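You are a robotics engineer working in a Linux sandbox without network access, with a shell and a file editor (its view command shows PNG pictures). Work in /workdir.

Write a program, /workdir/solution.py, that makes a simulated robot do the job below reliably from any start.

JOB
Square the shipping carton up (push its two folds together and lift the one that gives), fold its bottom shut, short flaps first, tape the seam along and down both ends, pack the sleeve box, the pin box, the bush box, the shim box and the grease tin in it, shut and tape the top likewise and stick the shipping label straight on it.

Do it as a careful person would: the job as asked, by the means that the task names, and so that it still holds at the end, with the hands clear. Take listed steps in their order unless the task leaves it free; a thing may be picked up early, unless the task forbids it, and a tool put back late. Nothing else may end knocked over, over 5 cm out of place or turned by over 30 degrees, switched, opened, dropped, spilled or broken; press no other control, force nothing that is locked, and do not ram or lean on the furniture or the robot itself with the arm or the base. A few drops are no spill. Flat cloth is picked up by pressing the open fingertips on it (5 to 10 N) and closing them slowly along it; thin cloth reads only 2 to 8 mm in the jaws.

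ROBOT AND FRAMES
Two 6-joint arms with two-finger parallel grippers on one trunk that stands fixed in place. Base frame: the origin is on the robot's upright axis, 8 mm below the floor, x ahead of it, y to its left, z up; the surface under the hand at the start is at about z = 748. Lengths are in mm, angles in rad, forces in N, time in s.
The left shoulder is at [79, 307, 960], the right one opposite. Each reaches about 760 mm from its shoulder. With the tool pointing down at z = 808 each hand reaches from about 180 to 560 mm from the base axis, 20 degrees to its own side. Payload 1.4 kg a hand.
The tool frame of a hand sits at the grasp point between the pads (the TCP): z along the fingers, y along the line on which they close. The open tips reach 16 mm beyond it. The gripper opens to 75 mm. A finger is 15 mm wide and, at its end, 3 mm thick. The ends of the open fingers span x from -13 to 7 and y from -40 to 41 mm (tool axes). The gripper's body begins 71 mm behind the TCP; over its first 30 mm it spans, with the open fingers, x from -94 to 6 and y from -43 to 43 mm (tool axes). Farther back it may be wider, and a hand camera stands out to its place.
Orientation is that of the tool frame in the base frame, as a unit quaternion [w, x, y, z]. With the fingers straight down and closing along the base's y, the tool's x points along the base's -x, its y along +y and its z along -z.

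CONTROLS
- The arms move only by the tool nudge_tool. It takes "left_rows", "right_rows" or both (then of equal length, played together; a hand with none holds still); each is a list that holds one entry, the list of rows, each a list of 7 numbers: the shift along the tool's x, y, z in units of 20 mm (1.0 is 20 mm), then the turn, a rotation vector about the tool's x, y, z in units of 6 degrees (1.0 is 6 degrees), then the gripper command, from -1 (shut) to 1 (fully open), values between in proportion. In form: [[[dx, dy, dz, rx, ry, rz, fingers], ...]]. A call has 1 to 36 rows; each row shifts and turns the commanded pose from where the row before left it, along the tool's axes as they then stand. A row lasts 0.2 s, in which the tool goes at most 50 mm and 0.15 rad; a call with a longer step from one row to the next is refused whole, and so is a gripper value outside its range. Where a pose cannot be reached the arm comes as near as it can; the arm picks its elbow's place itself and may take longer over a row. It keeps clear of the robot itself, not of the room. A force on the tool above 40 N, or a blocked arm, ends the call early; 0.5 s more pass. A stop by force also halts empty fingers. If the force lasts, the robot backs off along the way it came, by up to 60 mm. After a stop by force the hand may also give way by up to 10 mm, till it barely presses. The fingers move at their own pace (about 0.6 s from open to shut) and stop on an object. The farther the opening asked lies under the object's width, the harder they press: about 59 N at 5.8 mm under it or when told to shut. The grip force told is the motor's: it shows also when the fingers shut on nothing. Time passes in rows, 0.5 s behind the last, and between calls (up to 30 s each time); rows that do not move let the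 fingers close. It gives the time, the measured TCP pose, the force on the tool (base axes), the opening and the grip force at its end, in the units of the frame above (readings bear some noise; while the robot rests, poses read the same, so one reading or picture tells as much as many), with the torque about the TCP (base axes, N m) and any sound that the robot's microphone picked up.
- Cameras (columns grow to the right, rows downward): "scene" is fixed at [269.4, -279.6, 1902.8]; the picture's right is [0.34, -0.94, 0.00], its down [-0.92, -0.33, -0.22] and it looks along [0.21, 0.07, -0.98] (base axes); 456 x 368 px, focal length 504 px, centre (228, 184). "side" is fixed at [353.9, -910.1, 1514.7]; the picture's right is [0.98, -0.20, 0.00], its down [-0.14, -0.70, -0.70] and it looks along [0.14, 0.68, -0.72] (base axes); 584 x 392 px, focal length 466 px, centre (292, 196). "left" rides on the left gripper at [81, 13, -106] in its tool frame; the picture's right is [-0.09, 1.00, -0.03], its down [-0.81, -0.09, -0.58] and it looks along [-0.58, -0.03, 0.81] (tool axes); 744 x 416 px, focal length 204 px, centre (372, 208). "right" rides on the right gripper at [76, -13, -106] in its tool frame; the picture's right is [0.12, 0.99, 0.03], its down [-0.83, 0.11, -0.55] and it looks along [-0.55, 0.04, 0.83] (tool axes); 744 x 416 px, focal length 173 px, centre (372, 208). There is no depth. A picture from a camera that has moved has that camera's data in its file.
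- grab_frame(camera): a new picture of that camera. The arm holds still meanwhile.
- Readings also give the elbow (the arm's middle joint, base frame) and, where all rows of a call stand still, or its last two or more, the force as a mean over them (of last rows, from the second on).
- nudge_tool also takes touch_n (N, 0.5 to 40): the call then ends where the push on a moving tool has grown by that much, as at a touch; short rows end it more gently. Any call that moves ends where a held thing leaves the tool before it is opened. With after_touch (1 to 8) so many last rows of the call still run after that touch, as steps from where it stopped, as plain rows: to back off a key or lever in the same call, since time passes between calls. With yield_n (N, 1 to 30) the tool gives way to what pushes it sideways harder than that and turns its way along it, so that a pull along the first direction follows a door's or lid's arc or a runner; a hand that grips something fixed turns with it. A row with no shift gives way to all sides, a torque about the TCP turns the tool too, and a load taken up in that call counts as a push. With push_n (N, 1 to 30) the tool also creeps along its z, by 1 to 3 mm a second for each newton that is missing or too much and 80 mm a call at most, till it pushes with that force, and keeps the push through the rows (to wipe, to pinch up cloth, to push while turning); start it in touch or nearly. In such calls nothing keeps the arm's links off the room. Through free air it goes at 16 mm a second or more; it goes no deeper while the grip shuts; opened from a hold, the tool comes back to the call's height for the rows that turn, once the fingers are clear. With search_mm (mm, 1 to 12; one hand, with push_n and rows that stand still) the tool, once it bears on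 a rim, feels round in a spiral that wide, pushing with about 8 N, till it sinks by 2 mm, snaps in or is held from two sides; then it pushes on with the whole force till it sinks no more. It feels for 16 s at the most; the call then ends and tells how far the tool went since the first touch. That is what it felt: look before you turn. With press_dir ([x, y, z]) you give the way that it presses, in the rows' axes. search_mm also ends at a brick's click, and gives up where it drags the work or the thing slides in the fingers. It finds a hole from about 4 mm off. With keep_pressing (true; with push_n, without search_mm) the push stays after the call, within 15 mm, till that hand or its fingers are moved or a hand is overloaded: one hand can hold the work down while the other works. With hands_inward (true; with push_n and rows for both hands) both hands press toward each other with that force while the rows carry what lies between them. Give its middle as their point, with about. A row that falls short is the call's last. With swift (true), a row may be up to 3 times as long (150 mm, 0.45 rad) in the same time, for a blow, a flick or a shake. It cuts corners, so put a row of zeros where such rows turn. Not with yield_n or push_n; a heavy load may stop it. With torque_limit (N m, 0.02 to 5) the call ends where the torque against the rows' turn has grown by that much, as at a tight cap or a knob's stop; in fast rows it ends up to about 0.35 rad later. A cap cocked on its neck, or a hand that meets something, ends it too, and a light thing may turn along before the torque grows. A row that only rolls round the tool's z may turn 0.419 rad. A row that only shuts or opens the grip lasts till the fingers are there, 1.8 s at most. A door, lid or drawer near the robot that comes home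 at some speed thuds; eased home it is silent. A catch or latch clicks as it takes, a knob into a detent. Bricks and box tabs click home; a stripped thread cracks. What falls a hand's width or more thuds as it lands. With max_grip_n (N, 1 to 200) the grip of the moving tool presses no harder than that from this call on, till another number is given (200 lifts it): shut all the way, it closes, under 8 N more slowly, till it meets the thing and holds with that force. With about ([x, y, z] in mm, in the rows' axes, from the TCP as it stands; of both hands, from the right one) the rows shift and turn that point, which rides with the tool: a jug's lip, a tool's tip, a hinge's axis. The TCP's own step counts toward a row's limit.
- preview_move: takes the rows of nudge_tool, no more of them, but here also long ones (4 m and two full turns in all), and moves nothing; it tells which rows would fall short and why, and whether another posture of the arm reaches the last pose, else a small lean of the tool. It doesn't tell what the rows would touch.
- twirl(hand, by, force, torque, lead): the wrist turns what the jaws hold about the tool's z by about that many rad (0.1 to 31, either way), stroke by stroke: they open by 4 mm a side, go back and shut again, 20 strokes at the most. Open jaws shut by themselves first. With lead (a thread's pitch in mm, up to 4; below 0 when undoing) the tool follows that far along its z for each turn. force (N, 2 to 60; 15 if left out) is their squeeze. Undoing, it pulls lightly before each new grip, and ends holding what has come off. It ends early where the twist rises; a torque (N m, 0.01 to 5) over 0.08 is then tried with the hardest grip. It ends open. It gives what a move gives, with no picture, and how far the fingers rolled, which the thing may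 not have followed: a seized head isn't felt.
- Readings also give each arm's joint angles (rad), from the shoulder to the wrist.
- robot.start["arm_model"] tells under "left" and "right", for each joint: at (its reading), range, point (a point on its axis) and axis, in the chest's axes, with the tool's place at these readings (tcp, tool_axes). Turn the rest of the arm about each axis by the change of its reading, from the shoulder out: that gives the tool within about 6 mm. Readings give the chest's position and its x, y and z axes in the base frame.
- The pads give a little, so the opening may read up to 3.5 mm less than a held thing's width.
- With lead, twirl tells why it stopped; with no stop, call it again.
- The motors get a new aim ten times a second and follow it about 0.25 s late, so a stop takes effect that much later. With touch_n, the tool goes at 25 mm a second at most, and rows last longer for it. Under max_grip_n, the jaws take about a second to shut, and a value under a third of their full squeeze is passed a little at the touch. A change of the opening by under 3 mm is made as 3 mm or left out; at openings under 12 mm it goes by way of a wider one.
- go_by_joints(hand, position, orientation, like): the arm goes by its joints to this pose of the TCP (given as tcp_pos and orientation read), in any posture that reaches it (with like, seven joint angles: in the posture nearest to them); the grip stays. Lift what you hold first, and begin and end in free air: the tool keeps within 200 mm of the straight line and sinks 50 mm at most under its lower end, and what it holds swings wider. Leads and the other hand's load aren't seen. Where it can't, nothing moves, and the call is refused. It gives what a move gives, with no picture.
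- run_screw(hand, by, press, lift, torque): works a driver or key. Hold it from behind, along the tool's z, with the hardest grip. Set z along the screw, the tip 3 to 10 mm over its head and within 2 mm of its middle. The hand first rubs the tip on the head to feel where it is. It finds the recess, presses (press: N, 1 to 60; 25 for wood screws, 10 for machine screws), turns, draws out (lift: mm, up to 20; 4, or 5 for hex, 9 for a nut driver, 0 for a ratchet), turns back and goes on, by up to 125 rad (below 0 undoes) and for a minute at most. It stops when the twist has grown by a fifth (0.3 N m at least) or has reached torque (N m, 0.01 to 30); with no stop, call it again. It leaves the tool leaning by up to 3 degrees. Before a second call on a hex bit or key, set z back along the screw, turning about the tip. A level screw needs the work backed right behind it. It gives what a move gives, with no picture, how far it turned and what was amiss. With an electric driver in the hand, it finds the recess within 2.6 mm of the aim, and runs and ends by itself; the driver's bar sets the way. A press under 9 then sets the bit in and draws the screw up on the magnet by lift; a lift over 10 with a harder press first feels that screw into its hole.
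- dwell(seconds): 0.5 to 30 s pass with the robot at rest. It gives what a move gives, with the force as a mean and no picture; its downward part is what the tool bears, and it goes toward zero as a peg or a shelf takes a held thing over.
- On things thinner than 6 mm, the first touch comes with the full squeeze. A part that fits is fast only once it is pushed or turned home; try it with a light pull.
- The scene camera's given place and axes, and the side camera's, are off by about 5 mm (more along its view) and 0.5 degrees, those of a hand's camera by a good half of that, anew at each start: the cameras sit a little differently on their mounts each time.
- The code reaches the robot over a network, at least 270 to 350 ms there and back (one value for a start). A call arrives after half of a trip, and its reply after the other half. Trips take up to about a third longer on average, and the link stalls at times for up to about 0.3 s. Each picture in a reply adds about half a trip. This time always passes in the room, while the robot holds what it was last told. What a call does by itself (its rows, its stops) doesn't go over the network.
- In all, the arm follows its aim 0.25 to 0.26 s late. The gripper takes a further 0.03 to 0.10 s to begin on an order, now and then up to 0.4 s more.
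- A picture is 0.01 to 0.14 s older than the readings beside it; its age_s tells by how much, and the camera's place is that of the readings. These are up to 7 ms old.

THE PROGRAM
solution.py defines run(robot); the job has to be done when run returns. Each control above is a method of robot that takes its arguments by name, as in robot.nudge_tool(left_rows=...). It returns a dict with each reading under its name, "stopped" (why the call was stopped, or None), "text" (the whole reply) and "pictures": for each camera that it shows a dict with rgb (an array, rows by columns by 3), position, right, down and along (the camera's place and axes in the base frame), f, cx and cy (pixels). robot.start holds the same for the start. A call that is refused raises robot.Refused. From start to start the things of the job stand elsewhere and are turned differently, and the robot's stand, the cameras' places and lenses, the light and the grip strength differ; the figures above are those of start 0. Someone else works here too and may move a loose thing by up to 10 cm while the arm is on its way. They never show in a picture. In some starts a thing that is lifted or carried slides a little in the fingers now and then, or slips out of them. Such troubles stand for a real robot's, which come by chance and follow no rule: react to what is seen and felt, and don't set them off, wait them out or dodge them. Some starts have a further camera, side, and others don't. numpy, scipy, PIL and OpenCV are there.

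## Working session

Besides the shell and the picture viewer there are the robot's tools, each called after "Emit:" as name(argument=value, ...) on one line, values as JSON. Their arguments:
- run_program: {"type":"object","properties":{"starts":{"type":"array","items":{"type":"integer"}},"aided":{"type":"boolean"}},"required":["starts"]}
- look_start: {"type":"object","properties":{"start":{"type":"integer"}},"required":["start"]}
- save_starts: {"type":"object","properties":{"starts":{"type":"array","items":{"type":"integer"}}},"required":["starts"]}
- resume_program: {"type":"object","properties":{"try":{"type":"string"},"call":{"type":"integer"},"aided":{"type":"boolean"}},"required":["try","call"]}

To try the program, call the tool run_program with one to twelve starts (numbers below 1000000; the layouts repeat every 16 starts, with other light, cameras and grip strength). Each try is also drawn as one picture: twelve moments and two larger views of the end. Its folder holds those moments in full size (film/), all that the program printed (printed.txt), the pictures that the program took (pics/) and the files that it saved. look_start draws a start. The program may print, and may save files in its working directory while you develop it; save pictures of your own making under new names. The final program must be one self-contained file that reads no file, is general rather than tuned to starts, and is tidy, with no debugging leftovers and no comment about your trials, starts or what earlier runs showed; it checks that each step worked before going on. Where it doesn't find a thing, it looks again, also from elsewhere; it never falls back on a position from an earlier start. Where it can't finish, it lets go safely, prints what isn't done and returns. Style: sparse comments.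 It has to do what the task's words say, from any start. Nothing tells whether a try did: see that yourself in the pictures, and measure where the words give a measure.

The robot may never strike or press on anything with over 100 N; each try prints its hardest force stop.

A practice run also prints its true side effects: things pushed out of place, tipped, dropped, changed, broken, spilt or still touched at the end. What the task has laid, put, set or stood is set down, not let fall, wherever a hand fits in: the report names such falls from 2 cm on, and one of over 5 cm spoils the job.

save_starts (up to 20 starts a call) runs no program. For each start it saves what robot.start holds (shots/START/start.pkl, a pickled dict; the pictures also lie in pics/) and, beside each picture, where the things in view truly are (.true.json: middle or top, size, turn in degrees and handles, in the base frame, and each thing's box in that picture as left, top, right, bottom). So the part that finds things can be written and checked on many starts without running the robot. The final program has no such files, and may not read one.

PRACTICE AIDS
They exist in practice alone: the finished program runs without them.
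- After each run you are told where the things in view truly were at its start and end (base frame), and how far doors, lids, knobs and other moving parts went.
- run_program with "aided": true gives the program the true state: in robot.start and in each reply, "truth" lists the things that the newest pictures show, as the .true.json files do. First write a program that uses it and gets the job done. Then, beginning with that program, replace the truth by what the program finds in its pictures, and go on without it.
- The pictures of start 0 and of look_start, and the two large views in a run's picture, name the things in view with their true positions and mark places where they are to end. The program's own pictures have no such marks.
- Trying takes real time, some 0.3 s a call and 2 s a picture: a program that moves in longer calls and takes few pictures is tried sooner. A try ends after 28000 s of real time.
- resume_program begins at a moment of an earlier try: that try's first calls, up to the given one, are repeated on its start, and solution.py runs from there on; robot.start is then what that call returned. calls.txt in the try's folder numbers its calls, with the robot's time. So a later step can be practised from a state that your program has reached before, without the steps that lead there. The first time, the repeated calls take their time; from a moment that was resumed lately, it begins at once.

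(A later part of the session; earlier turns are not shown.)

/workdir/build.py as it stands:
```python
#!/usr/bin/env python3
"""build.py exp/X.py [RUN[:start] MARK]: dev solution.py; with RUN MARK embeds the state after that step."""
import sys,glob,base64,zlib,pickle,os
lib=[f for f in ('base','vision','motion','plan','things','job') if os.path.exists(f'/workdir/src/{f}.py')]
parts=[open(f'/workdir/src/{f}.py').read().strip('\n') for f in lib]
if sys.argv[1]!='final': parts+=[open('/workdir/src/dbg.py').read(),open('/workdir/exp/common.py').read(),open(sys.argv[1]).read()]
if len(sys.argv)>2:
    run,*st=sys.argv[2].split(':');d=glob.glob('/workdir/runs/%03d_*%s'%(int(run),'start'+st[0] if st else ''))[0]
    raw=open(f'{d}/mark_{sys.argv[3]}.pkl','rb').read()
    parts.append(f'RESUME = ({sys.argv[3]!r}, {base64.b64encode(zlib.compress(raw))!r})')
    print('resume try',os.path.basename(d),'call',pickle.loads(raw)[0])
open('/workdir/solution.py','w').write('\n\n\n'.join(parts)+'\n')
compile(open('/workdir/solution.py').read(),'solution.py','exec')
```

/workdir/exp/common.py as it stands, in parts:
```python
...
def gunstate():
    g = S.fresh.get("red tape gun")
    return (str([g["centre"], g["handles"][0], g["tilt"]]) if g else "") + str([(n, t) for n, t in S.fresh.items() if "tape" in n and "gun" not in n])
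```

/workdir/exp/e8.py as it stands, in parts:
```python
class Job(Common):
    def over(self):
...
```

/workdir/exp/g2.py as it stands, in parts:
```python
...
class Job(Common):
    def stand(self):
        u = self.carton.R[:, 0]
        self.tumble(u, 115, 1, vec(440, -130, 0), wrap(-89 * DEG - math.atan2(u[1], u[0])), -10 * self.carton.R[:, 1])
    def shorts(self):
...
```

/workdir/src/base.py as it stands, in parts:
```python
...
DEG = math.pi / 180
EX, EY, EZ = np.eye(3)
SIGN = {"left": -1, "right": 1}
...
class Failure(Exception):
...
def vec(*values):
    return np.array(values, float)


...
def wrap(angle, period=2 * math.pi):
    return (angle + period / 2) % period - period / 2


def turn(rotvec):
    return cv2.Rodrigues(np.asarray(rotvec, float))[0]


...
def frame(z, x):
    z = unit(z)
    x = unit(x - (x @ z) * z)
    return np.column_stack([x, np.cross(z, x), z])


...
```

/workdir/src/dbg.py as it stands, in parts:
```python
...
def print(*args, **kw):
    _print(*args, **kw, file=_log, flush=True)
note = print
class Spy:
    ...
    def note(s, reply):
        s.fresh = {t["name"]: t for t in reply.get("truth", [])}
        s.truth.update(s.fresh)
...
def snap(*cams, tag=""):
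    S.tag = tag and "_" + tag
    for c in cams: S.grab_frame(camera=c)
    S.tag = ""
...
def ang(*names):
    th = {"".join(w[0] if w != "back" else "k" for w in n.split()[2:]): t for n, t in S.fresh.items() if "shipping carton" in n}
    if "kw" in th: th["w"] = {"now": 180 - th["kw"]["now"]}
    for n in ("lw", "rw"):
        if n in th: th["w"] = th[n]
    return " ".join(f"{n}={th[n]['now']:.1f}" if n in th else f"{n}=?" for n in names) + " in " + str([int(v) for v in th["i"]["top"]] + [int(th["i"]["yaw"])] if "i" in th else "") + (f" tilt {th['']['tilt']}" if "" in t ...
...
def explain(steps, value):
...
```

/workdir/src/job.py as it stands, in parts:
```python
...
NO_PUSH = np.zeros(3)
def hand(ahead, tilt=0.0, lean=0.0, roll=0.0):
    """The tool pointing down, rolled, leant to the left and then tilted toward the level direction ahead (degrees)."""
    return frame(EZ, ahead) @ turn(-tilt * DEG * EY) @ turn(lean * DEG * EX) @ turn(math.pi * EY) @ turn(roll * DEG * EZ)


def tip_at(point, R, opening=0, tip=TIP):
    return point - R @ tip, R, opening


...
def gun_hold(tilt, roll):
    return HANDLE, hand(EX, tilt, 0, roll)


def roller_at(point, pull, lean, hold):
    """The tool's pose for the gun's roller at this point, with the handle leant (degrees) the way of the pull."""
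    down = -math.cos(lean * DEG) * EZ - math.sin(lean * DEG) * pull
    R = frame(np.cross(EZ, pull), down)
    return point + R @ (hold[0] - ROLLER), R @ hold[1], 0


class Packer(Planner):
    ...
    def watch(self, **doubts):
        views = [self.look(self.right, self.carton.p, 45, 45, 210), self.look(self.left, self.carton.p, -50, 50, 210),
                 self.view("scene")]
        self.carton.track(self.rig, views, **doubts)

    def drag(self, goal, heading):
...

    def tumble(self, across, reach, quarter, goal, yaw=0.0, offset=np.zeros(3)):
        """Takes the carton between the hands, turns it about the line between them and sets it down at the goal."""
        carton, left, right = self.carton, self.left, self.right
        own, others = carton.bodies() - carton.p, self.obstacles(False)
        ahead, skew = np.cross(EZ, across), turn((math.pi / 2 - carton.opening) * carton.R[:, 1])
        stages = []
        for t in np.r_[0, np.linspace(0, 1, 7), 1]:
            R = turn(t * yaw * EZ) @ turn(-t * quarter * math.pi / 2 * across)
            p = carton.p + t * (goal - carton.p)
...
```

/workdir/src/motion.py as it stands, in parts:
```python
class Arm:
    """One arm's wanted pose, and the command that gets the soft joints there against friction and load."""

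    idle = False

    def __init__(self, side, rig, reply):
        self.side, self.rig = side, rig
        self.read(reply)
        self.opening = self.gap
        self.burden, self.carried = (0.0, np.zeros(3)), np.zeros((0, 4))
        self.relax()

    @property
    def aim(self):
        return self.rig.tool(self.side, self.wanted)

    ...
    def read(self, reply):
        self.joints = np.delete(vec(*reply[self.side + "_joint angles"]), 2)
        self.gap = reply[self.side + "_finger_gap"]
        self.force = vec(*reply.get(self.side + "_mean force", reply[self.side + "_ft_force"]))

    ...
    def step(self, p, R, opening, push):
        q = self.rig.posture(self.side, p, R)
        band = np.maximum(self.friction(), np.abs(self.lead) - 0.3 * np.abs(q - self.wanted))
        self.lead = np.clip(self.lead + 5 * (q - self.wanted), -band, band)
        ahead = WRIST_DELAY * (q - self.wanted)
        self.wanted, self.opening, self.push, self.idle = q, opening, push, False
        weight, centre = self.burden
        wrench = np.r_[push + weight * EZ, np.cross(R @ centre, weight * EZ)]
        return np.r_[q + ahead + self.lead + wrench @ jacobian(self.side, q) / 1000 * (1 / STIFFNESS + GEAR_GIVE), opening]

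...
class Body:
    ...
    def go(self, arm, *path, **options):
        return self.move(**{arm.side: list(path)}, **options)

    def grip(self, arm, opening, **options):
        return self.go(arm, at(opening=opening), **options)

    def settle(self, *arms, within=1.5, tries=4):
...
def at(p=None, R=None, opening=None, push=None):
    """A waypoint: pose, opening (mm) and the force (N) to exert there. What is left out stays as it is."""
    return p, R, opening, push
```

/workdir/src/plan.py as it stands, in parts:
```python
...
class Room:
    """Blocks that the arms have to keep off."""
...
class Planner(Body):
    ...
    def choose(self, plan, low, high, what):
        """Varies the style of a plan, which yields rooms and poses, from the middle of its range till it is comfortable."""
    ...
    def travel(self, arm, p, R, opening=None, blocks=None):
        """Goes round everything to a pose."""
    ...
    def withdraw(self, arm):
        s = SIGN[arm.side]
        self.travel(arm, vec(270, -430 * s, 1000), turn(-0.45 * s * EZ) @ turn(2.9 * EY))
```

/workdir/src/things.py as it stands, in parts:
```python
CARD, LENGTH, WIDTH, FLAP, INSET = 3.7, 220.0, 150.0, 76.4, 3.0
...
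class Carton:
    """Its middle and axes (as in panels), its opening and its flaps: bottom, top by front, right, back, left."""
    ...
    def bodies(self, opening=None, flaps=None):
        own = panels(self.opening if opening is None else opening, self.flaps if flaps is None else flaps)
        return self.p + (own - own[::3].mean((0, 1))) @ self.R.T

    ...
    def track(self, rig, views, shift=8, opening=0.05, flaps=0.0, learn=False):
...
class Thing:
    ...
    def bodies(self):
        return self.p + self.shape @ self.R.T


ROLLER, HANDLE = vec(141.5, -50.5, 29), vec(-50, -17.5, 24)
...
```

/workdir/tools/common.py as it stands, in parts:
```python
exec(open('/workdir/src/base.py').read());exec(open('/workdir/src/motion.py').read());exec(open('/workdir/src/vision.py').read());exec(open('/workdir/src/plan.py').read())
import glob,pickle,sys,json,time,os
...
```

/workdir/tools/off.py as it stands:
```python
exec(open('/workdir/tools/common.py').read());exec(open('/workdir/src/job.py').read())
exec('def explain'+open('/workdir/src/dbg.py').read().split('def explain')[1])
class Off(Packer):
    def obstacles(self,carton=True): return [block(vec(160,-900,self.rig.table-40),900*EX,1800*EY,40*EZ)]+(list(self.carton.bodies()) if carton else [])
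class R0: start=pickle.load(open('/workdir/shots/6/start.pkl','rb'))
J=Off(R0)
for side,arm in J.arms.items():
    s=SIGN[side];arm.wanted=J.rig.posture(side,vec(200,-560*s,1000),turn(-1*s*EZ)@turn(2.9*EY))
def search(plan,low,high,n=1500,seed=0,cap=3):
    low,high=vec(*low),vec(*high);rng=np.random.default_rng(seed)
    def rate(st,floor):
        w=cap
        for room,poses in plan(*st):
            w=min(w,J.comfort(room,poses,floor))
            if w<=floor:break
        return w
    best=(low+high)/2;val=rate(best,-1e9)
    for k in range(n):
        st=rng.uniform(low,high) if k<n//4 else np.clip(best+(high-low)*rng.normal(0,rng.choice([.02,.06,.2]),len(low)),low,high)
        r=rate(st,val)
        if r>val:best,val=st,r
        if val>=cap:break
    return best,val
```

```bash
cd /workdir && cat > /tmp/a.py <<'E'
exec(open('/workdir/tools/off.py').read())
T=J.rig.table
table=J.obstacles(False)
rel=float(sys.argv[1])
for side in SIGN:
  s=SIGN[side]
  for cx,cy,yaw0 in [(420,-250,-90),(420,-100,-90),(480,-250,-90),(480,-100,-90),(480,-100,-75),(480,-100,-105),(530,-150,-90)]:
    c=Carton(vec(cx,cy,T+78.7),turn(yaw0*DEG*EZ));c.opening=math.pi/2
    u,v=c.R[:,0],c.R[:,1];own=c.bodies()-c.p
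    r0=Room(table+[b for i,b in enumerate(c.bodies()) if i!=7]);r1=Room(table)
    def plan(along,head,x,y,yaw):
        h=head*DEG
        Rh=frame(math.cos(h)*v-s*math.sin(h)*u,s*u*math.cos(h)+v*math.sin(h))
        tip=s*along*u-(124.5-20)*v+76.9*EZ
        for t in (0,1,.5,.25,.75):
            R=turn(t*(yaw-yaw0)*DEG*EZ)@turn(-t*math.pi/2*u)
            p=c.p+t*(vec(x,y,0)-c.p);p[2]=T-(own@R.T)[...,2].min()
            Rt=R@turn((2*t-1)*rel*DEG*u)@Rh
            yield (r1 if t else r0),{side:tip_at(p+R@tip,Rt,30)}
            if not t: yield r0,{side:tip_at(p+tip-30*v,Rt,30)}
            if t==1: yield r1,{side:tip_at(p+R@tip+30*EZ,Rt,30)}
    b,val=search(plan,(-40,-50,420,-200,-100),(40,65,500,-50,-80),cap=1.2)
    print(side,cx,cy,yaw0,b,round(val,2),explain(plan(*b),val)[:60])
E
python3 /tmp/a.py 15 > /tmp/o1 & python3 /tmp/a.py 25 > /tmp/o2; wait; cat /tmp/o1; echo; cat /tmp/o2
```

```text
left 420 -250 -90 [ 40.   19.3 420.  -51.2 -80. ] -0.34 -0.34 0l stand | -0.26 1l stand | -0.23 3l J3
left 420 -100 -90 [ 40.   19.1 420.  -50.  -80. ] -0.41 -0.41 0l stand | -0.31 1l stand | -0.23 3l J3
left 480 -250 -90 [ -14.7   65.   447.8 -163.8  -81. ] 0.7 0.70 1l stand | 0.71 0l ball[35, 0, -127]@[346, -122, 903] |
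left 480 -100 -90 [-22.2  65.  470.6 -97.  -91.8] 0.21 0.21 1l stand | 0.22 0l ball[88, -14, -120]@[392, 37, 877] |
left 480 -100 -75 [-40.   37.7 420.  -50.  -88.6] -0.06 -0.06 1l stand | -0.06 3l J3 | 0.83 0l stand
left 480 -100 -105 [ -17.4   52.1  445.6 -101.9  -88.6] 0.55 0.55 1l J4 | 0.55 1l stand | 0.58 0l ball[88, -14, -120]@[39
left 530 -150 -90 [ -6.2  50.9 426.9 -93.7 -84.2] 1.2 
right 420 -250 -90 [  38.4  -32.4  420.  -200.   -81.7] 0.08 0.08 1r stand | 0.38 3r J4 | 0.46 0r stand
right 420 -100 -90 [ -14.2   -3.7  442.5 -184.9  -87.8] 0.11 0.11 0r stand | 0.11 1r stand | 0.19 3r J4
right 480 -250 -90 [  39.9  -29.1  420.  -200.   -80. ] 0.57 0.57 3r J4 | 0.58 1r J3 | 0.71 1r stand
right 480 -100 -90 [  40.  -16.  420. -200.  -80.] 0.8 0.80 3r J4 | 0.81 1r stand | 0.91 1r J5
right 480 -100 -75 [-10.9  65.  500.  -94.4 -87.7] 0.61 0.61 1r J3 | 0.69 0r J5 | 0.87 0r ball[35, 0, -127]@[385, -2
right 480 -100 -105 [ -23.     7.9  420.  -200.   -82.9] 0.88 
right 530 -150 -90 [ -24.7    4.3  420.2 -200.   -80.1] 0.83 

left 420 -250 -90 [ 40.   24.3 420.  -74.5 -95.3] 0.93 
left 420 -100 -90 [ 39.9  16.9 420.  -50.  -90.9] 1.14 
left 480 -250 -90 [ 10.3  56.6 455.2 -56.8 -90. ] 1.2 
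left 480 -100 -90 [ -8.4  50.5 457.8 -63.1 -84.7] 1.2 
left 480 -100 -75 [ 27.   37.1 475.3 -63.1 -83.5] 1.2 
left 480 -100 -105 [ 10.3  56.6 455.2 -56.8 -90. ] 1.2 
left 530 -150 -90 [ 10.3  56.6 455.2 -56.8 -90. ] 1.2 
right 420 -250 -90 [  -0.6  -21.9  450.7 -200.   -84.7] 1.01 
right 420 -100 -90 [   0.     7.5  460.  -125.   -90. ] 1.2 
right 480 -250 -90 [ -10.1  -22.6  420.4 -195.1  -80.2] 1.2 
right 480 -100 -90 [   0.     7.5  460.  -125.   -90. ] 1.2 
right 480 -100 -75 [  11.   -19.   423.3 -197.5  -83.7] 1.2 
right 480 -100 -105 [   0.     7.5  460.  -125.   -90. ] 1.2 
right 530 -150 -90 [  11.   -19.   423.3 -197.5  -83.7] 1.2 
```

```bash
cd /workdir && python3 - <<'E'
s=open('/workdir/src/job.py').read()
s=s.replace('''    def tumble(self''','''    def tip_up(self, arm, goal, yaw):
        """Stands the lying carton on its far end: lifts its upper flap, carries it pinched and eases it over."""
        carton = self.carton
        u, v = carton.seam, np.cross(EZ, carton.seam)
        own = carton.bodies() - carton.p
        flap = int(np.argmax(own.mean(1) @ (EZ - v)))
        far, near, half = (own @ v).max(), (own @ v).min(), own[..., 2].max()
        heel, tip = far * v - half * EZ, (near + 22) * v + (half - CARD / 2) * EZ
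        first, last = carton.p + heel, vec(*goal[:2], self.rig.table) + turn(yaw * EZ) @ (half * v)
        others, stages = self.obstacles(False), {}
        for angle in (0, 8, 16, 25, 35, 45, 55, 65, 74, 82, 90):
            t = np.clip((angle - 25) / 40, 0, 1)
            R = turn(t * yaw * EZ) @ turn(-angle * DEG * u)
            p = first + t * (last - first) - R @ heel + 8 * (0 < t < 1) * EZ
            stages[angle] = p, R, Room(others + list(p + np.delete(own, flap, axis=0) @ R.T))

        def pose(angle, style, opening, back=0):
            p, R, _ = stages[angle]
            along, heading = style
            askew = turn((angle - np.clip(angle, 25, 65)) * DEG * u)
            return tip_at(p + R @ (tip + along * u - back * v), R @ askew @ hand(v, 90, heading, -90 * SIGN[arm.side]), opening)

        def plan(*style):
            for angle, opening, back in ((0, 40, 35), (90, 40, 30), (65, 0, 0), (45, 0, 0), (25, 0, 0), (0, 40, 0)):
                yield stages[angle][2], {arm.side: pose(angle, style, opening, back)}

        style = self.choose(plan, (-25, -40), (25, 40), "stand the carton up")
        self.travel(arm, *pose(0, style, 40, 35))
        self.go(arm, pose(0, style, 40), speed=50)
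        self.settle(arm)
        self.go(arm, *[pose(a, style, 16) for a in (0, 8, 16, 25)], speed=50, rest=1)
        note(ang("w", "kbf"), arm.p - arm.aim[0])
        self.grip(arm, 0)
        note(ang("w", "kbf"), arm.p - arm.aim[0], arm.gap)
        self.go(arm, *[pose(a, style, 0) for a in (35, 45, 55, 65)], speed=70, spin=0.3, rest=1)
        note(ang("w", "kbf"), arm.p - arm.aim[0], arm.gap)
        self.go(arm, pose(74, style, 0), *[pose(a, style, 16) for a in (82, 90)], speed=45, rest=1)
        note(ang("w", "kbf"), arm.p - arm.aim[0], arm.gap)
        self.go(arm, at(opening=40), at(), pose(90, style, 40, 35), speed=60)
        arm.idle = True
        carton.p, carton.R = stages[90][0], stages[90][1] @ carton.R
        self.watch(shift=15, opening=0.1, flaps=0.1)
        note(ang("w", "kbf", "ftf"))

    def tumble(self''')
open('/workdir/src/job.py','w').write(s)
s=open('/workdir/exp/g2.py').read()
s=s.replace("self.tumble(u, 115, 1, vec(440, -130, 0), wrap(-89 * DEG - math.atan2(u[1], u[0])), -10 * self.carton.R[:, 1])","self.withdraw(self.left); self.tip_up(self.right, vec(440, -150, 0), wrap(-82 * DEG - math.atan2(u[1], u[0])))")
open('/workdir/exp/g2.py','w').write(s)
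s=open('/workdir/src/job.py').read()
s=s.replace('''        self.carton.track(self.rig, views, **doubts)
''','''        if self.carton.track(self.rig, views, **doubts) < 0.15:
            raise Failure("the carton is not where it should be")
''')
open('/workdir/src/job.py','w').write(s)
E
./build.py exp/g2.py 51 square && ./dry.py 6 | tail -8
```

```text
resume try 051_start6 call 94
dry 1 calls 4 s
stand the carton up [-25.  40.] -4.89 899 -4.89 1r J3 | 0.36 0r J3 | 0.74 5r J3
Failure: there is no room to stand the carton up
```

```bash
cd /workdir && sed -i 's/vec(\*goal\[:2\], self.rig.table) + turn(yaw \* EZ) @ (half \* v)/vec(*goal[:2], self.rig.table) - turn(yaw * EZ) @ (half * v)/' src/job.py && ./build.py exp/g2.py 51 square && ./dry.py 6 | tail -8
```

```text
resume try 051_start6 call 94
dry 55 calls 147 s
fold the flaps [ 6.  26.3 84.7 10.4 26.9 85.4] 0.45 899 0.45 0r ball[-4, 12, -44]@[432, -250, 926] | 0.48 0l ball[-4, -12, -44]@[411, -55, 927] | 0.51 2 arms
fold the flaps [-16.2  47.8 123.   16.5  62.9  82.9] 0.7 899 0.70 1r ball[-4, 34, -81]@[520, -188, 1020] | 0.70 1l ball[88, -14, -120]@[344, -28, 1000] | 0.71 3 arms
== ready call 160 t 147
```

Emit:
resume_program(try="051_start6", call=94, aided=true)

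```text
start 6: the program ran to its end; ended at 471 s after 88 calls; force stops 0; side effects: order carton back bottom is still touched; order carton front bottom is still touched; order gun is still touched; picture: runs/058_start6/film.png
truly, at the start (base frame, mm): shipping carton middle [510.0, -92.0, 750.0], turned -80.0 degrees; sleeve box middle [406.0, 142.0, 762.0], turned -83.0 degrees; shipping carton inside top [469.0, -99.0, 826.0], turned -80.0 degrees; pin box middle [507.0, 183.0, 762.0], turned 64.0 degrees; bush box middle [390.0, 277.0, 764.0], turned 160.0 degrees; shim box middle [563.0, 117.0, 761.0], turned 174.0 degrees; grease tin middle [547.0, 291.0, 763.0], turned 33.0 degrees; shipping label middle [667.0, 138.0, 823.0], turned -92.0 degrees; shipping carton left bottom flap middle [423.0, -72.0, 756.0], turned to 0.0 degrees (shut 90.0, open 0.0); shipping carton front bottom flap middle [426.0, -107.0, 750.0], turned to 0.0 degrees (shut 90.0, open 0.0); shipping carton left wall middle [504.0, -57.0, 756.0], turned to 2.0 degrees (shut 90.0, open 0.0); shipping carton back bottom flap middle [453.0, -255.0, 759.0], turned to 0.0 degrees (shut 90.0, open 0.0); shipping carton right bottom flap middle [463.0, -289.0, 752.0], turned to -0.0 degrees (shut 90.0, open 0.0); shipping carton back wall middle [538.0, -239.0, 759.0], turned to 178.0 degrees (shut 90.0, open 0.0); shipping carton left top flap middle [585.0, -42.0, 756.0], turned to 0.0 degrees (shut 90.0, open 0.0); shipping carton front top flap middle [595.0, -76.0, 750.0], turned to 0.0 degrees (shut 90.0, open 0.0)
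truly, at the end (base frame, mm): shipping carton middle [378.0, -132.0, 872.0], turned -95.0 degrees; sleeve box middle [406.0, 142.0, 762.0], turned -83.0 degrees; shipping carton inside top [455.0, -139.0, 914.0], turned -95.0 degrees; pin box middle [507.0, 183.0, 762.0], turned 64.0 degrees; bush box middle [390.0, 277.0, 764.0], turned 160.0 degrees; shim box middle [562.0, 120.0, 761.0], turned 177.0 degrees; grease tin middle [547.0, 291.0, 763.0], turned 33.0 degrees; shipping label middle [667.0, 138.0, 823.0], turned -92.0 degrees; shipping carton front bottom flap middle [416.0, -135.0, 920.0], turned to 90.3 degrees (shut 90.0, open 0.0); shipping carton back bottom flap middle [493.0, -148.0, 920.0], turned to 90.3 degrees (shut 90.0, open 0.0); shipping carton left bottom flap middle [459.0, -68.0, 915.0], turned to 91.2 degrees (shut 90.0, open 0.0); red tape gun middle [441.0, -343.0, 1032.0], turned 144.0 degrees; shipping carton right bottom flap middle [450.0, -215.0, 916.0], turned to 90.0 degrees (shut 90.0, open 0.0); shipping carton back wall middle [531.0, -151.0, 872.0], turned to 92.6 degrees (shut 90.0, open 0.0); shipping carton left wall middle [464.0, -30.0, 872.0], turned to 87.4 degrees (shut 90.0, open 0.0); shipping carton right wall middle [446.0, -253.0, 872.0], turned to 87.4 degrees (shut 90.0, open 0.0)
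truly, parts that move: shipping carton left bottom flap turns from 90 (shut) to 0 (open) degrees: 0 at the start, 0 to 153 on the way, 91.2 at the end; shipping carton front bottom flap turns from 90 (shut) to 0 (open) degrees: 0 at the start, -3.9 to 90.3 on the way, 90.3 at the end; shipping carton left wall turns from 90 (shut) to 0 (open) degrees: 2 at the start, 2 to 92.3 on the way, 87.4 at the end; shipping carton back bottom flap turns from 90 (shut) to 0 (open) degrees: 0 at the start, -3.7 to 90.3 on the way, 90.3 at the end; shipping carton right bottom flap turns from 90 (shut) to 0 (open) degrees: -0 at the start, -0 to 151.7 on the way, 90 at the end; shipping carton back wall turns from 90 (shut) to 0 (open) degrees: 178 at the start, 87.7 to 178 on the way, 92.6 at the end; shipping carton left top flap turns from 90 (shut) to 0 (open) degrees: 0 at the start, 0 to 1.4 on the way, 1.3 at the end; shipping carton front top flap turns from 90 (shut) to 0 (open) degrees: 0 at the start, 0 to 2.9 on the way, 1.4 at the end
```

```bash
cd /workdir && ./lg | grep -v '^look\| | ' | cut -c1-150 | tail -40; ./tx; d=$(ls -d runs/* | tail -1); GAMMA=0.7 ./mont.py last "$(ls $d/d | tail -3 | tr '\n' '|')zzz" 3 0.8
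```

```text
stand the carton up [0. 0.] 1.0 0 
w=91.0 kbf=-0.2 in [500, -55, 882, -80] tilt 22 [-1.8 -1.  -2.6]
w=90.9 kbf=-1.8 in [501, -55, 885, -80] tilt 24 [-1.1 -0.6 -2.1] 2.6
w=84.7 kbf=-2.7 in [372, -140, 930, -82] tilt 61 [2.7 1.  2.6] 2.6
w=84.2 kbf=1.2 in [447, -130, 919, -82] tilt 86 [3.8 0.7 3.3] 15.6
track [ 458.4 -137.4  873.9] [18.4 12.6 -0.1] [84.8  1.6  2.7  2.  -1.2  1.2  1.  -0.2  0.4] [2.2 2.1 0.3 0.5] 0.32
w=84.2 kbf=1.4 ftf=1.9 in [457, -128, 914, -82] tilt 90
== stand call 107 t 309
12 [11.9 12. ] [3.8 3.8] lbf=13.1 rbf=13.4 fbf=-0.0 kbf=1.2 in [457, -130, 914, -82] tilt 90
26 [22.1 22.7] [4.2 4.1] lbf=22.9 rbf=23.6 fbf=-0.0 kbf=0.1 in [457, -130, 914, -82] tilt 90
38 [35.3 35.7] [4.4 4.3] lbf=34.6 rbf=35.2 fbf=-1.2 kbf=-1.3 in [457, -130, 914, -82] tilt 90
54 [49.6 49.8] [4.8 4.7] lbf=47.1 rbf=48.1 fbf=-3.1 kbf=-3.3 in [457, -130, 914, -82] tilt 90
71 [69.1 67.8] [4.9 4.9] lbf=64.6 rbf=63.6 fbf=-3.9 kbf=-3.7 in [457, -132, 914, -82] tilt 90
92 [95.7 92.4] [4.6 4.9] lbf=96.2 rbf=91.0 fbf=-1.5 kbf=-1.5 in [457, -136, 914, -83] tilt 90
120 [142.1 129.6] [2.5 4. ] lbf=143.9 rbf=128.0 fbf=? kbf=-1.5 in [457, -136, 914, -83] tilt 90
148 [151.3 153.6] [2.3 3.5] lbf=153.0 rbf=151.3 fbf=? kbf=-1.5 in [457, -136, 914, -83] tilt 90
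== shorts call 122 t 347
12 [14.6 17.4] [4.8 4.5] lbf=91.8 rbf=90.1 fbf=13.8 kbf=15.3 in [459, -135, 914, -84] tilt 90
29 [30.  30.8] [4.6 4.3] lbf=91.4 rbf=90.0 fbf=32.2 kbf=21.1 in [453, -136, 914, -92] tilt 90
47 [33.9 38.5] [5.8 5.1] lbf=91.4 rbf=90.0 fbf=35.3 kbf=31.6 in [456, -138, 914, -94] tilt 90
54 [43.9 43.3] [6.7 6. ] lbf=91.4 rbf=90.0 fbf=43.6 kbf=34.2 in [456, -138, 914, -94] tilt 90
64 [61.9 51.6] [6.9 7.1] lbf=91.4 rbf=90.0 fbf=63.3 kbf=41.9 in [456, -138, 914, -94] tilt 90
74 [89.7 69.9] [5.5 7.5] lbf=91.4 rbf=90.0 fbf=90.3 kbf=63.5 in [453, -138, 914, -94] tilt 90
90 [90.9 85.9] [5.4 7.9] lbf=91.4 rbf=90.0 fbf=90.3 kbf=82.2 in [453, -138, 914, -94] tilt 90
90 [90.7 87.3] [5.3 8.1] lbf=91.4 rbf=90.0 fbf=90.3 kbf=84.8 in [453, -138, 914, -95] tilt 90
track [ 454.1 -142.   873.9] [ -4.2  -4.6 -12.7] [87.2 52.3 87.3 50.1 87.3  1.2  1.  -0.2  0.4] [1.9 1.8 0.3 0.3] 0.37
== longs call 146 t 402
park the gun [ 440. -510. -115.] 1.0 0 
took 21.8
[4.3 3.7 0. ] [0. 0. 0.]
== park call 161 t 432
took 21.8
[[438.0, -559.0, 799.0], [461.0, -466.0, 800.0], 1][]
== pick call 170 t 450
fbf=90.3 kbf=90.3 in [455, -139, 914, -95] tilt 90 l [ 446. -121.  935.] off [-10.3   0.   -2.6] F [ 1.6 -2.4 14.4]
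[[441.0, -343.0, 1032.0], [443.0, -326.0, 1126.0], 90][] r [ 444. -326. 1081.] off [ 0.5 -0.2  0.8] F [ 3.2 -1.8 -0.6]
== ready call 182 t 469
/workdir/runs/058_start6 3
```

View /workdir/v/m.png

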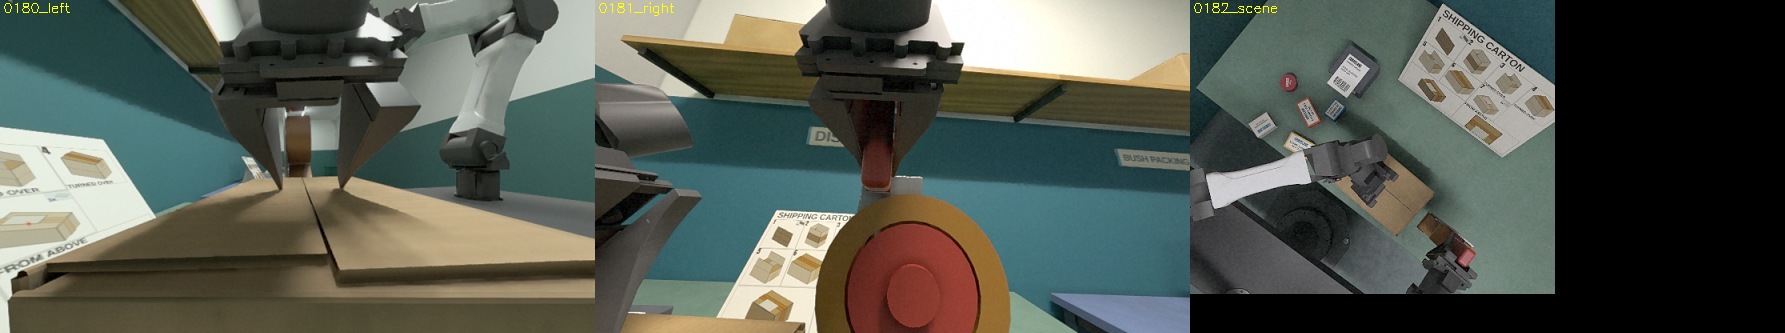

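```bash
cd /workdir
cat > exp/g3.py <<'E'
WORK = gun_hold(20, 180)
class Job(Common):
    def seam_point(self, along, up):
        return self.carton.p - along * self.carton.seam + (50 + up) * EZ
    def roll(self, along, up, lean, fa=0, fz=0, tag=None):
        d = -self.carton.seam; right = self.right
        self.go(right, (*roller_at(self.seam_point(along, up), d, lean, WORK), fa * d + fz * EZ), speed=30, spin=0.25, rest=2)
        r = right.p + right.R @ WORK[1].T @ (ROLLER - HANDLE) - self.seam_point(0, 0)
        print((along, up, lean), "roller", vec(r @ d, r[2], r @ np.cross(d, EZ)), "F", right.force, ang("fbf", "kbf"), gunstate())
        if tag: snap("left", tag=tag)
    def lay(self):
        self.roll(-126, -50, 0); self.roll(-126, -50, 0, 4, 0, "a")
        self.roll(-126, -25, 0, 4); self.roll(-126, -2, 0, 4, 0, "b")
        self.roll(-121, 8, 5, 3, -3); self.roll(-110, 12, 10, 0, -6, "c")
        self.roll(-80, 12, 10, 0, -6, "d"); self.roll(-40, 12, 10, 0, -6, "e")
        left = self.left
        self.go(left, at(push=NO_PUSH), at(left.aim[0] + 60 * EZ - 60 * self.carton.seam)); print(ang("fbf", "kbf"))
        snap("left", "scene", "right", tag="f")
STEPS = ["lay"]
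E
./build.py exp/g3.py 58 ready && ./dry.py 6 | tail -8
```

```text
resume try 058_start6 call 182
dry 9 calls 20 s

== lay call 199 t 20
```

Emit:
resume_program(try="058_start6", call=182, aided=true)

```text
start 6: the program ran to its end; ended at 496 s after 17 calls; force stops 0; side effects: order gun is still touched; picture: runs/059_start6/film.png
truly, at the start (base frame, mm): shipping carton middle [510.0, -92.0, 750.0], turned -80.0 degrees; sleeve box middle [406.0, 142.0, 762.0], turned -83.0 degrees; shipping carton inside top [469.0, -99.0, 826.0], turned -80.0 degrees; pin box middle [507.0, 183.0, 762.0], turned 64.0 degrees; bush box middle [390.0, 277.0, 764.0], turned 160.0 degrees; shim box middle [563.0, 117.0, 761.0], turned 174.0 degrees; grease tin middle [547.0, 291.0, 763.0], turned 33.0 degrees; shipping label middle [667.0, 138.0, 823.0], turned -92.0 degrees; shipping carton left bottom flap middle [423.0, -72.0, 756.0], turned to 0.0 degrees (shut 90.0, open 0.0); shipping carton front bottom flap middle [426.0, -107.0, 750.0], turned to 0.0 degrees (shut 90.0, open 0.0); shipping carton left wall middle [504.0, -57.0, 756.0], turned to 2.0 degrees (shut 90.0, open 0.0); shipping carton back bottom flap middle [453.0, -255.0, 759.0], turned to 0.0 degrees (shut 90.0, open 0.0); shipping carton right bottom flap middle [463.0, -289.0, 752.0], turned to -0.0 degrees (shut 90.0, open 0.0); shipping carton back wall middle [538.0, -239.0, 759.0], turned to 178.0 degrees (shut 90.0, open 0.0); shipping carton left top flap middle [585.0, -42.0, 756.0], turned to 0.0 degrees (shut 90.0, open 0.0); shipping carton front top flap middle [595.0, -76.0, 750.0], turned to 0.0 degrees (shut 90.0, open 0.0)
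truly, at the end (base frame, mm): shipping carton middle [389.0, -74.0, 872.0], turned -98.0 degrees; shipping carton inside top [465.0, -84.0, 914.0], turned -98.0 degrees; pin box middle [507.0, 183.0, 762.0], turned 64.0 degrees; bush box middle [390.0, 277.0, 764.0], turned 160.0 degrees; shim box middle [562.0, 120.0, 761.0], turned 177.0 degrees; grease tin middle [547.0, 291.0, 763.0], turned 33.0 degrees; shipping label middle [667.0, 138.0, 823.0], turned -92.0 degrees; shipping carton front bottom flap middle [419.0, -78.0, 943.0], turned to 53.2 degrees (shut 90.0, open 0.0); red tape gun middle [430.0, -218.0, 1043.0], turned -125.0 degrees; shipping carton back bottom flap middle [510.0, -97.0, 943.0], turned to 53.2 degrees (shut 90.0, open 0.0); shipping carton left bottom flap middle [473.0, -14.0, 915.0], turned to 91.2 degrees (shut 90.0, open 0.0); shipping carton right bottom flap middle [456.0, -161.0, 916.0], turned to 90.0 degrees (shut 90.0, open 0.0); shipping carton back wall middle [540.0, -101.0, 872.0], turned to 92.6 degrees (shut 90.0, open 0.0); shipping carton right wall middle [450.0, -199.0, 872.0], turned to 87.4 degrees (shut 90.0, open 0.0); shipping carton back top flap middle [540.0, -101.0, 786.0], turned to 0.2 degrees (shut 90.0, open 0.0); shipping carton right top flap middle [450.0, -199.0, 790.0], turned to 0.0 degrees (shut 90.0, open 0.0)
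truly, parts that move: shipping carton left bottom flap turns from 90 (shut) to 0 (open) degrees: 0 at the start, 0 to 153 on the way, 91.2 at the end; shipping carton front bottom flap turns from 90 (shut) to 0 (open) degrees: 0 at the start, -3.9 to 90.3 on the way, 53.2 at the end; shipping carton left wall turns from 90 (shut) to 0 (open) degrees: 2 at the start, 2 to 92.3 on the way, 87.4 at the end; shipping carton back bottom flap turns from 90 (shut) to 0 (open) degrees: 0 at the start, -3.7 to 90.3 on the way, 53.2 at the end; shipping carton right bottom flap turns from 90 (shut) to 0 (open) degrees: -0 at the start, -0 to 151.7 on the way, 90 at the end; shipping carton back wall turns from 90 (shut) to 0 (open) degrees: 178 at the start, 87.7 to 178 on the way, 92.6 at the end; shipping carton left top flap turns from 90 (shut) to 0 (open) degrees: 0 at the start, 0 to 1.4 on the way, 1.3 at the end; shipping carton front top flap turns from 90 (shut) to 0 (open) degrees: 0 at the start, 0 to 2.9 on the way, 0.9 at the end
```

```bash
cd /workdir && ./lg | cut -c1-200 | tail -40; ./tx; GAMMA=0.7 ./mont.py last "_(c|e|f)" 3 0.8
```

```text
(-126, -50, 0) roller [-126.3  -44.7    3.2] F [-0.5 -1.9 -0.8] fbf=90.3 kbf=90.3 in [455, -139, 914, -95] tilt 90 [[444.0, -318.0, 1022.0], [445.0, -301.0, 1116.0], 90][]
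(-126, -50, 0) roller [-123.4  -44.9    2.2] F [-0.9 -2.9 -0.9] fbf=90.3 kbf=90.3 in [455, -138, 914, -95] tilt 90 [[444.0, -317.0, 1022.0], [445.0, -299.0, 1116.0], 90][]
(-126, -25, 0) roller [-123.4  -26.    -1.7] F [-5.2 -2.3 -7.7] fbf=90.3 kbf=90.3 in [455, -138, 914, -95] tilt 90 [[442.0, -316.0, 1041.0], [444.0, -298.0, 1134.0], 89][]
(-126, -2, 0) roller [-117.2    3.4    2.3] F [-3.4 -2.1 -8. ] fbf=90.3 kbf=90.3 in [455, -138, 914, -95] tilt 90 [[446.0, -311.0, 1071.0], [446.0, -294.0, 1164.0], 90][]
(-121, 8, 5) roller [-125.1   -8.5  -17.2] F [-2.8 -2.3 -6.3] fbf=90.3 kbf=90.3 in [455, -138, 914, -95] tilt 90 [[438.0, -299.0, 1064.0], [446.0, -271.0, 1154.0], 86][]
(-110, 12, 10) roller [-127.1  -30.   -44.6] F [-2.8 -2.1 -8.3] fbf=90.3 kbf=90.3 in [455, -138, 914, -95] tilt 90 [[427.0, -280.0, 1043.0], [444.0, -243.0, 1128.0], 80][]
(-80, 12, 10) roller [-124.1  -28.1  -47.8] F [-3.6 -4.8 -8.2] fbf=90.3 kbf=90.3 in [455, -138, 914, -95] tilt 90 [[425.0, -268.0, 1045.0], [445.0, -225.0, 1127.0], 80][]
(-40, 12, 10) roller [-114.8  -26.9  -52.1] F [-4.2 -7.3 -7.5] fbf=90.3 kbf=90.3 in [456, -131, 914, -96] tilt 90 [[423.0, -247.0, 1046.0], [446.0, -197.0, 1123.0], 80][]
fbf=53.2 kbf=53.3 in [465, -84, 914, -98] tilt 90
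== lay call 199 t 494
/workdir/runs/059_start6 5
```

View /workdir/v/m.png

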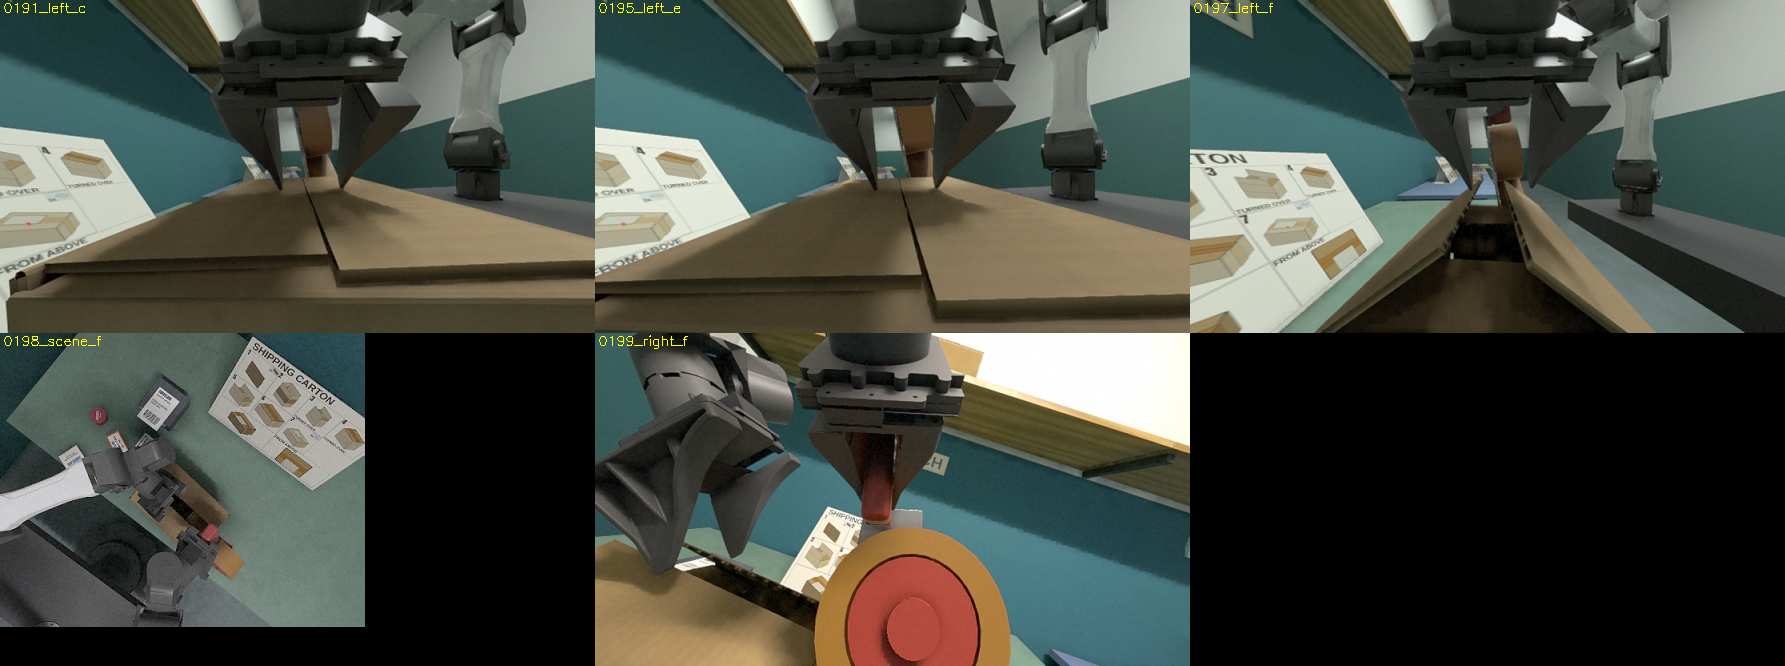

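```bash
cd /workdir && python3 - <<'E'
s=open('/workdir/src/motion.py').read()
s=s.replace("    idle = False\n","    idle, contact = False, np.zeros(3)\n",1)
s=s.replace("np.cross(R @ centre, weight * EZ)]","np.cross(R @ centre, weight * EZ) + np.cross(R @ self.contact, push)]")
open('/workdir/src/motion.py','w').write(s)
s=open('/workdir/exp/g3.py').read()
s=s.replace("    def lay(self):\n","    def lay(self):\n        self.right.contact = (ROLLER - HANDLE) @ WORK[1]\n")
s=s.replace('self.roll(-126, -25, 0, 4); self.roll(-126, -2, 0, 4, 0, "b")','self.roll(-126, -25, 0, 4); self.roll(-126, -5, 0, 3, 0, "b")')
s=s.replace('self.roll(-121, 8, 5, 3, -3); self.roll(-110, 12, 10, 0, -6, "c")','self.roll(-122, 10, 0, 1, 0); self.roll(-108, 14, 5, 0, 0); self.roll(-104, 12, 10, 0, -6, "c")')
open('/workdir/exp/g3.py','w').write(s)
E
./build.py exp/g3.py 58 ready && ./dry.py 6 | tail -8
```

```text
resume try 058_start6 call 182
dry 10 calls 22 s

== lay call 200 t 22
```

Emit:
resume_program(try="058_start6", call=182, aided=true)

```text
start 6: the program ran to its end; ended at 498 s after 18 calls; force stops 0; side effects: order gun is still touched; picture: runs/060_start6/film.png
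truly, at the start (base frame, mm): shipping carton middle [510.0, -92.0, 750.0], turned -80.0 degrees; sleeve box middle [406.0, 142.0, 762.0], turned -83.0 degrees; shipping carton inside top [469.0, -99.0, 826.0], turned -80.0 degrees; pin box middle [507.0, 183.0, 762.0], turned 64.0 degrees; bush box middle [390.0, 277.0, 764.0], turned 160.0 degrees; shim box middle [563.0, 117.0, 761.0], turned 174.0 degrees; grease tin middle [547.0, 291.0, 763.0], turned 33.0 degrees; shipping label middle [667.0, 138.0, 823.0], turned -92.0 degrees; shipping carton left bottom flap middle [423.0, -72.0, 756.0], turned to 0.0 degrees (shut 90.0, open 0.0); shipping carton front bottom flap middle [426.0, -107.0, 750.0], turned to 0.0 degrees (shut 90.0, open 0.0); shipping carton left wall middle [504.0, -57.0, 756.0], turned to 2.0 degrees (shut 90.0, open 0.0); shipping carton back bottom flap middle [453.0, -255.0, 759.0], turned to 0.0 degrees (shut 90.0, open 0.0); shipping carton right bottom flap middle [463.0, -289.0, 752.0], turned to -0.0 degrees (shut 90.0, open 0.0); shipping carton back wall middle [538.0, -239.0, 759.0], turned to 178.0 degrees (shut 90.0, open 0.0); shipping carton left top flap middle [585.0, -42.0, 756.0], turned to 0.0 degrees (shut 90.0, open 0.0); shipping carton front top flap middle [595.0, -76.0, 750.0], turned to 0.0 degrees (shut 90.0, open 0.0)
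truly, at the end (base frame, mm): shipping carton middle [379.0, -132.0, 872.0], turned -95.0 degrees; shipping carton inside top [455.0, -139.0, 914.0], turned -95.0 degrees; pin box middle [507.0, 183.0, 762.0], turned 64.0 degrees; bush box middle [390.0, 277.0, 764.0], turned 160.0 degrees; shim box middle [562.0, 120.0, 761.0], turned 177.0 degrees; grease tin middle [547.0, 291.0, 763.0], turned 33.0 degrees; shipping label middle [667.0, 138.0, 823.0], turned -92.0 degrees; red tape gun middle [451.0, -212.0, 1082.0], turned -102.0 degrees; shipping carton left bottom flap middle [459.0, -68.0, 915.0], turned to 91.2 degrees (shut 90.0, open 0.0); shipping carton front bottom flap middle [417.0, -135.0, 920.0], turned to 90.3 degrees (shut 90.0, open 0.0); shipping carton back bottom flap middle [493.0, -148.0, 920.0], turned to 90.3 degrees (shut 90.0, open 0.0); shipping carton left wall middle [464.0, -30.0, 872.0], turned to 87.4 degrees (shut 90.0, open 0.0); shipping carton back wall middle [531.0, -151.0, 872.0], turned to 92.6 degrees (shut 90.0, open 0.0); shipping carton right bottom flap middle [451.0, -215.0, 916.0], turned to 90.1 degrees (shut 90.0, open 0.0); shipping carton right wall middle [446.0, -253.0, 872.0], turned to 87.4 degrees (shut 90.0, open 0.0); shipping carton front top flap middle [379.0, -132.0, 786.0], turned to 1.0 degrees (shut 90.0, open 0.0)
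truly, parts that move: shipping carton left bottom flap turns from 90 (shut) to 0 (open) degrees: 0 at the start, 0 to 91.2 on the way, 91.2 at the end; shipping carton front bottom flap turns from 90 (shut) to 0 (open) degrees: 0 at the start, 0 to 90.3 on the way, 90.3 at the end; shipping carton left wall turns from 90 (shut) to 0 (open) degrees: 2 at the start, 2 to 87.4 on the way, 87.4 at the end; shipping carton back bottom flap turns from 90 (shut) to 0 (open) degrees: 0 at the start, 0 to 90.3 on the way, 90.3 at the end; shipping carton right bottom flap turns from 90 (shut) to 0 (open) degrees: -0 at the start, -0 to 90.1 on the way, 90.1 at the end; shipping carton back wall turns from 90 (shut) to 0 (open) degrees: 178 at the start, 92.6 to 178 on the way, 92.6 at the end; shipping carton left top flap turns from 90 (shut) to 0 (open) degrees: 0 at the start, 0 to 0 on the way, 0 at the end; shipping carton front top flap turns from 90 (shut) to 0 (open) degrees: 0 at the start, 0 to 1 on the way, 1 at the end
```

```bash
cd /workdir && ./lg | cut -c1-200 | tail -40; ./tx; GAMMA=0.7 ./mont.py last "_(c|e|f)" 3 0.8
```

```text
(-126, -50, 0) roller [-126.3  -44.7    3.2] F [-0.5 -1.9 -0.8] fbf=90.3 kbf=90.3 in [455, -139, 914, -95] tilt 90 [[444.0, -318.0, 1022.0], [445.0, -301.0, 1116.0], 90][]
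(-126, -50, 0) roller [-123.3  -44.5    2.9] F [-0.6 -4.3 -0.4] fbf=90.3 kbf=90.3 in [455, -138, 914, -95] tilt 90 [[444.0, -318.0, 1022.0], [445.0, -301.0, 1116.0], 90][]
(-126, -25, 0) roller [-121.9  -26.3   -2.7] F [-5.  -5.6 -8.4] fbf=90.3 kbf=90.3 in [455, -138, 914, -95] tilt 90 [[441.0, -318.0, 1040.0], [444.0, -302.0, 1133.0], 89][]
(-126, -5, 0) roller [-117.7    1.8    3.1] F [-4.3 -3.4 -6.2] fbf=90.3 kbf=90.3 in [455, -138, 914, -95] tilt 90 [[445.0, -316.0, 1068.0], [445.0, -301.0, 1162.0], 90][]
(-122, 10, 0) roller [-107.1   15.     3.4] F [-4.3 -0.9 -8.2] fbf=90.3 kbf=90.3 in [455, -138, 914, -95] tilt 90 [[446.0, -305.0, 1079.0], [447.0, -291.0, 1173.0], 90][]
(-108, 14, 5) roller [-107.1   15.9    2.6] F [-2.9 -1.9 -7.6] fbf=90.3 kbf=90.3 in [455, -138, 914, -95] tilt 90 [[448.0, -286.0, 1086.0], [450.0, -262.0, 1178.0], 90][]
(-104, 12, 10) roller [-108.6    7.4   -4. ] F [-3.8 -2.4 -1.9] fbf=90.3 kbf=90.3 in [455, -139, 914, -95] tilt 90 [[446.0, -271.0, 1082.0], [451.0, -237.0, 1171.0], 89][]
(-80, 12, 10) roller [-94.1   6.7  -5.2] F [-2.6 -2.8 -1.7] fbf=90.3 kbf=90.3 in [455, -139, 914, -95] tilt 90 [[447.0, -253.0, 1083.0], [452.0, -217.0, 1170.0], 89][]
(-40, 12, 10) roller [-52.5   6.8  -4. ] F [-3.3 -3.5 -3. ] fbf=90.3 kbf=90.3 in [455, -139, 914, -95] tilt 90 [[451.0, -212.0, 1083.0], [457.0, -176.0, 1170.0], 89][]
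fbf=90.3 kbf=90.3 in [455, -139, 914, -95] tilt 90
== lay call 200 t 496
184     heard: rip 
186     heard: rip 
191     heard: rip 
195     heard: rip, rip 
/workdir/runs/060_start6 5
```

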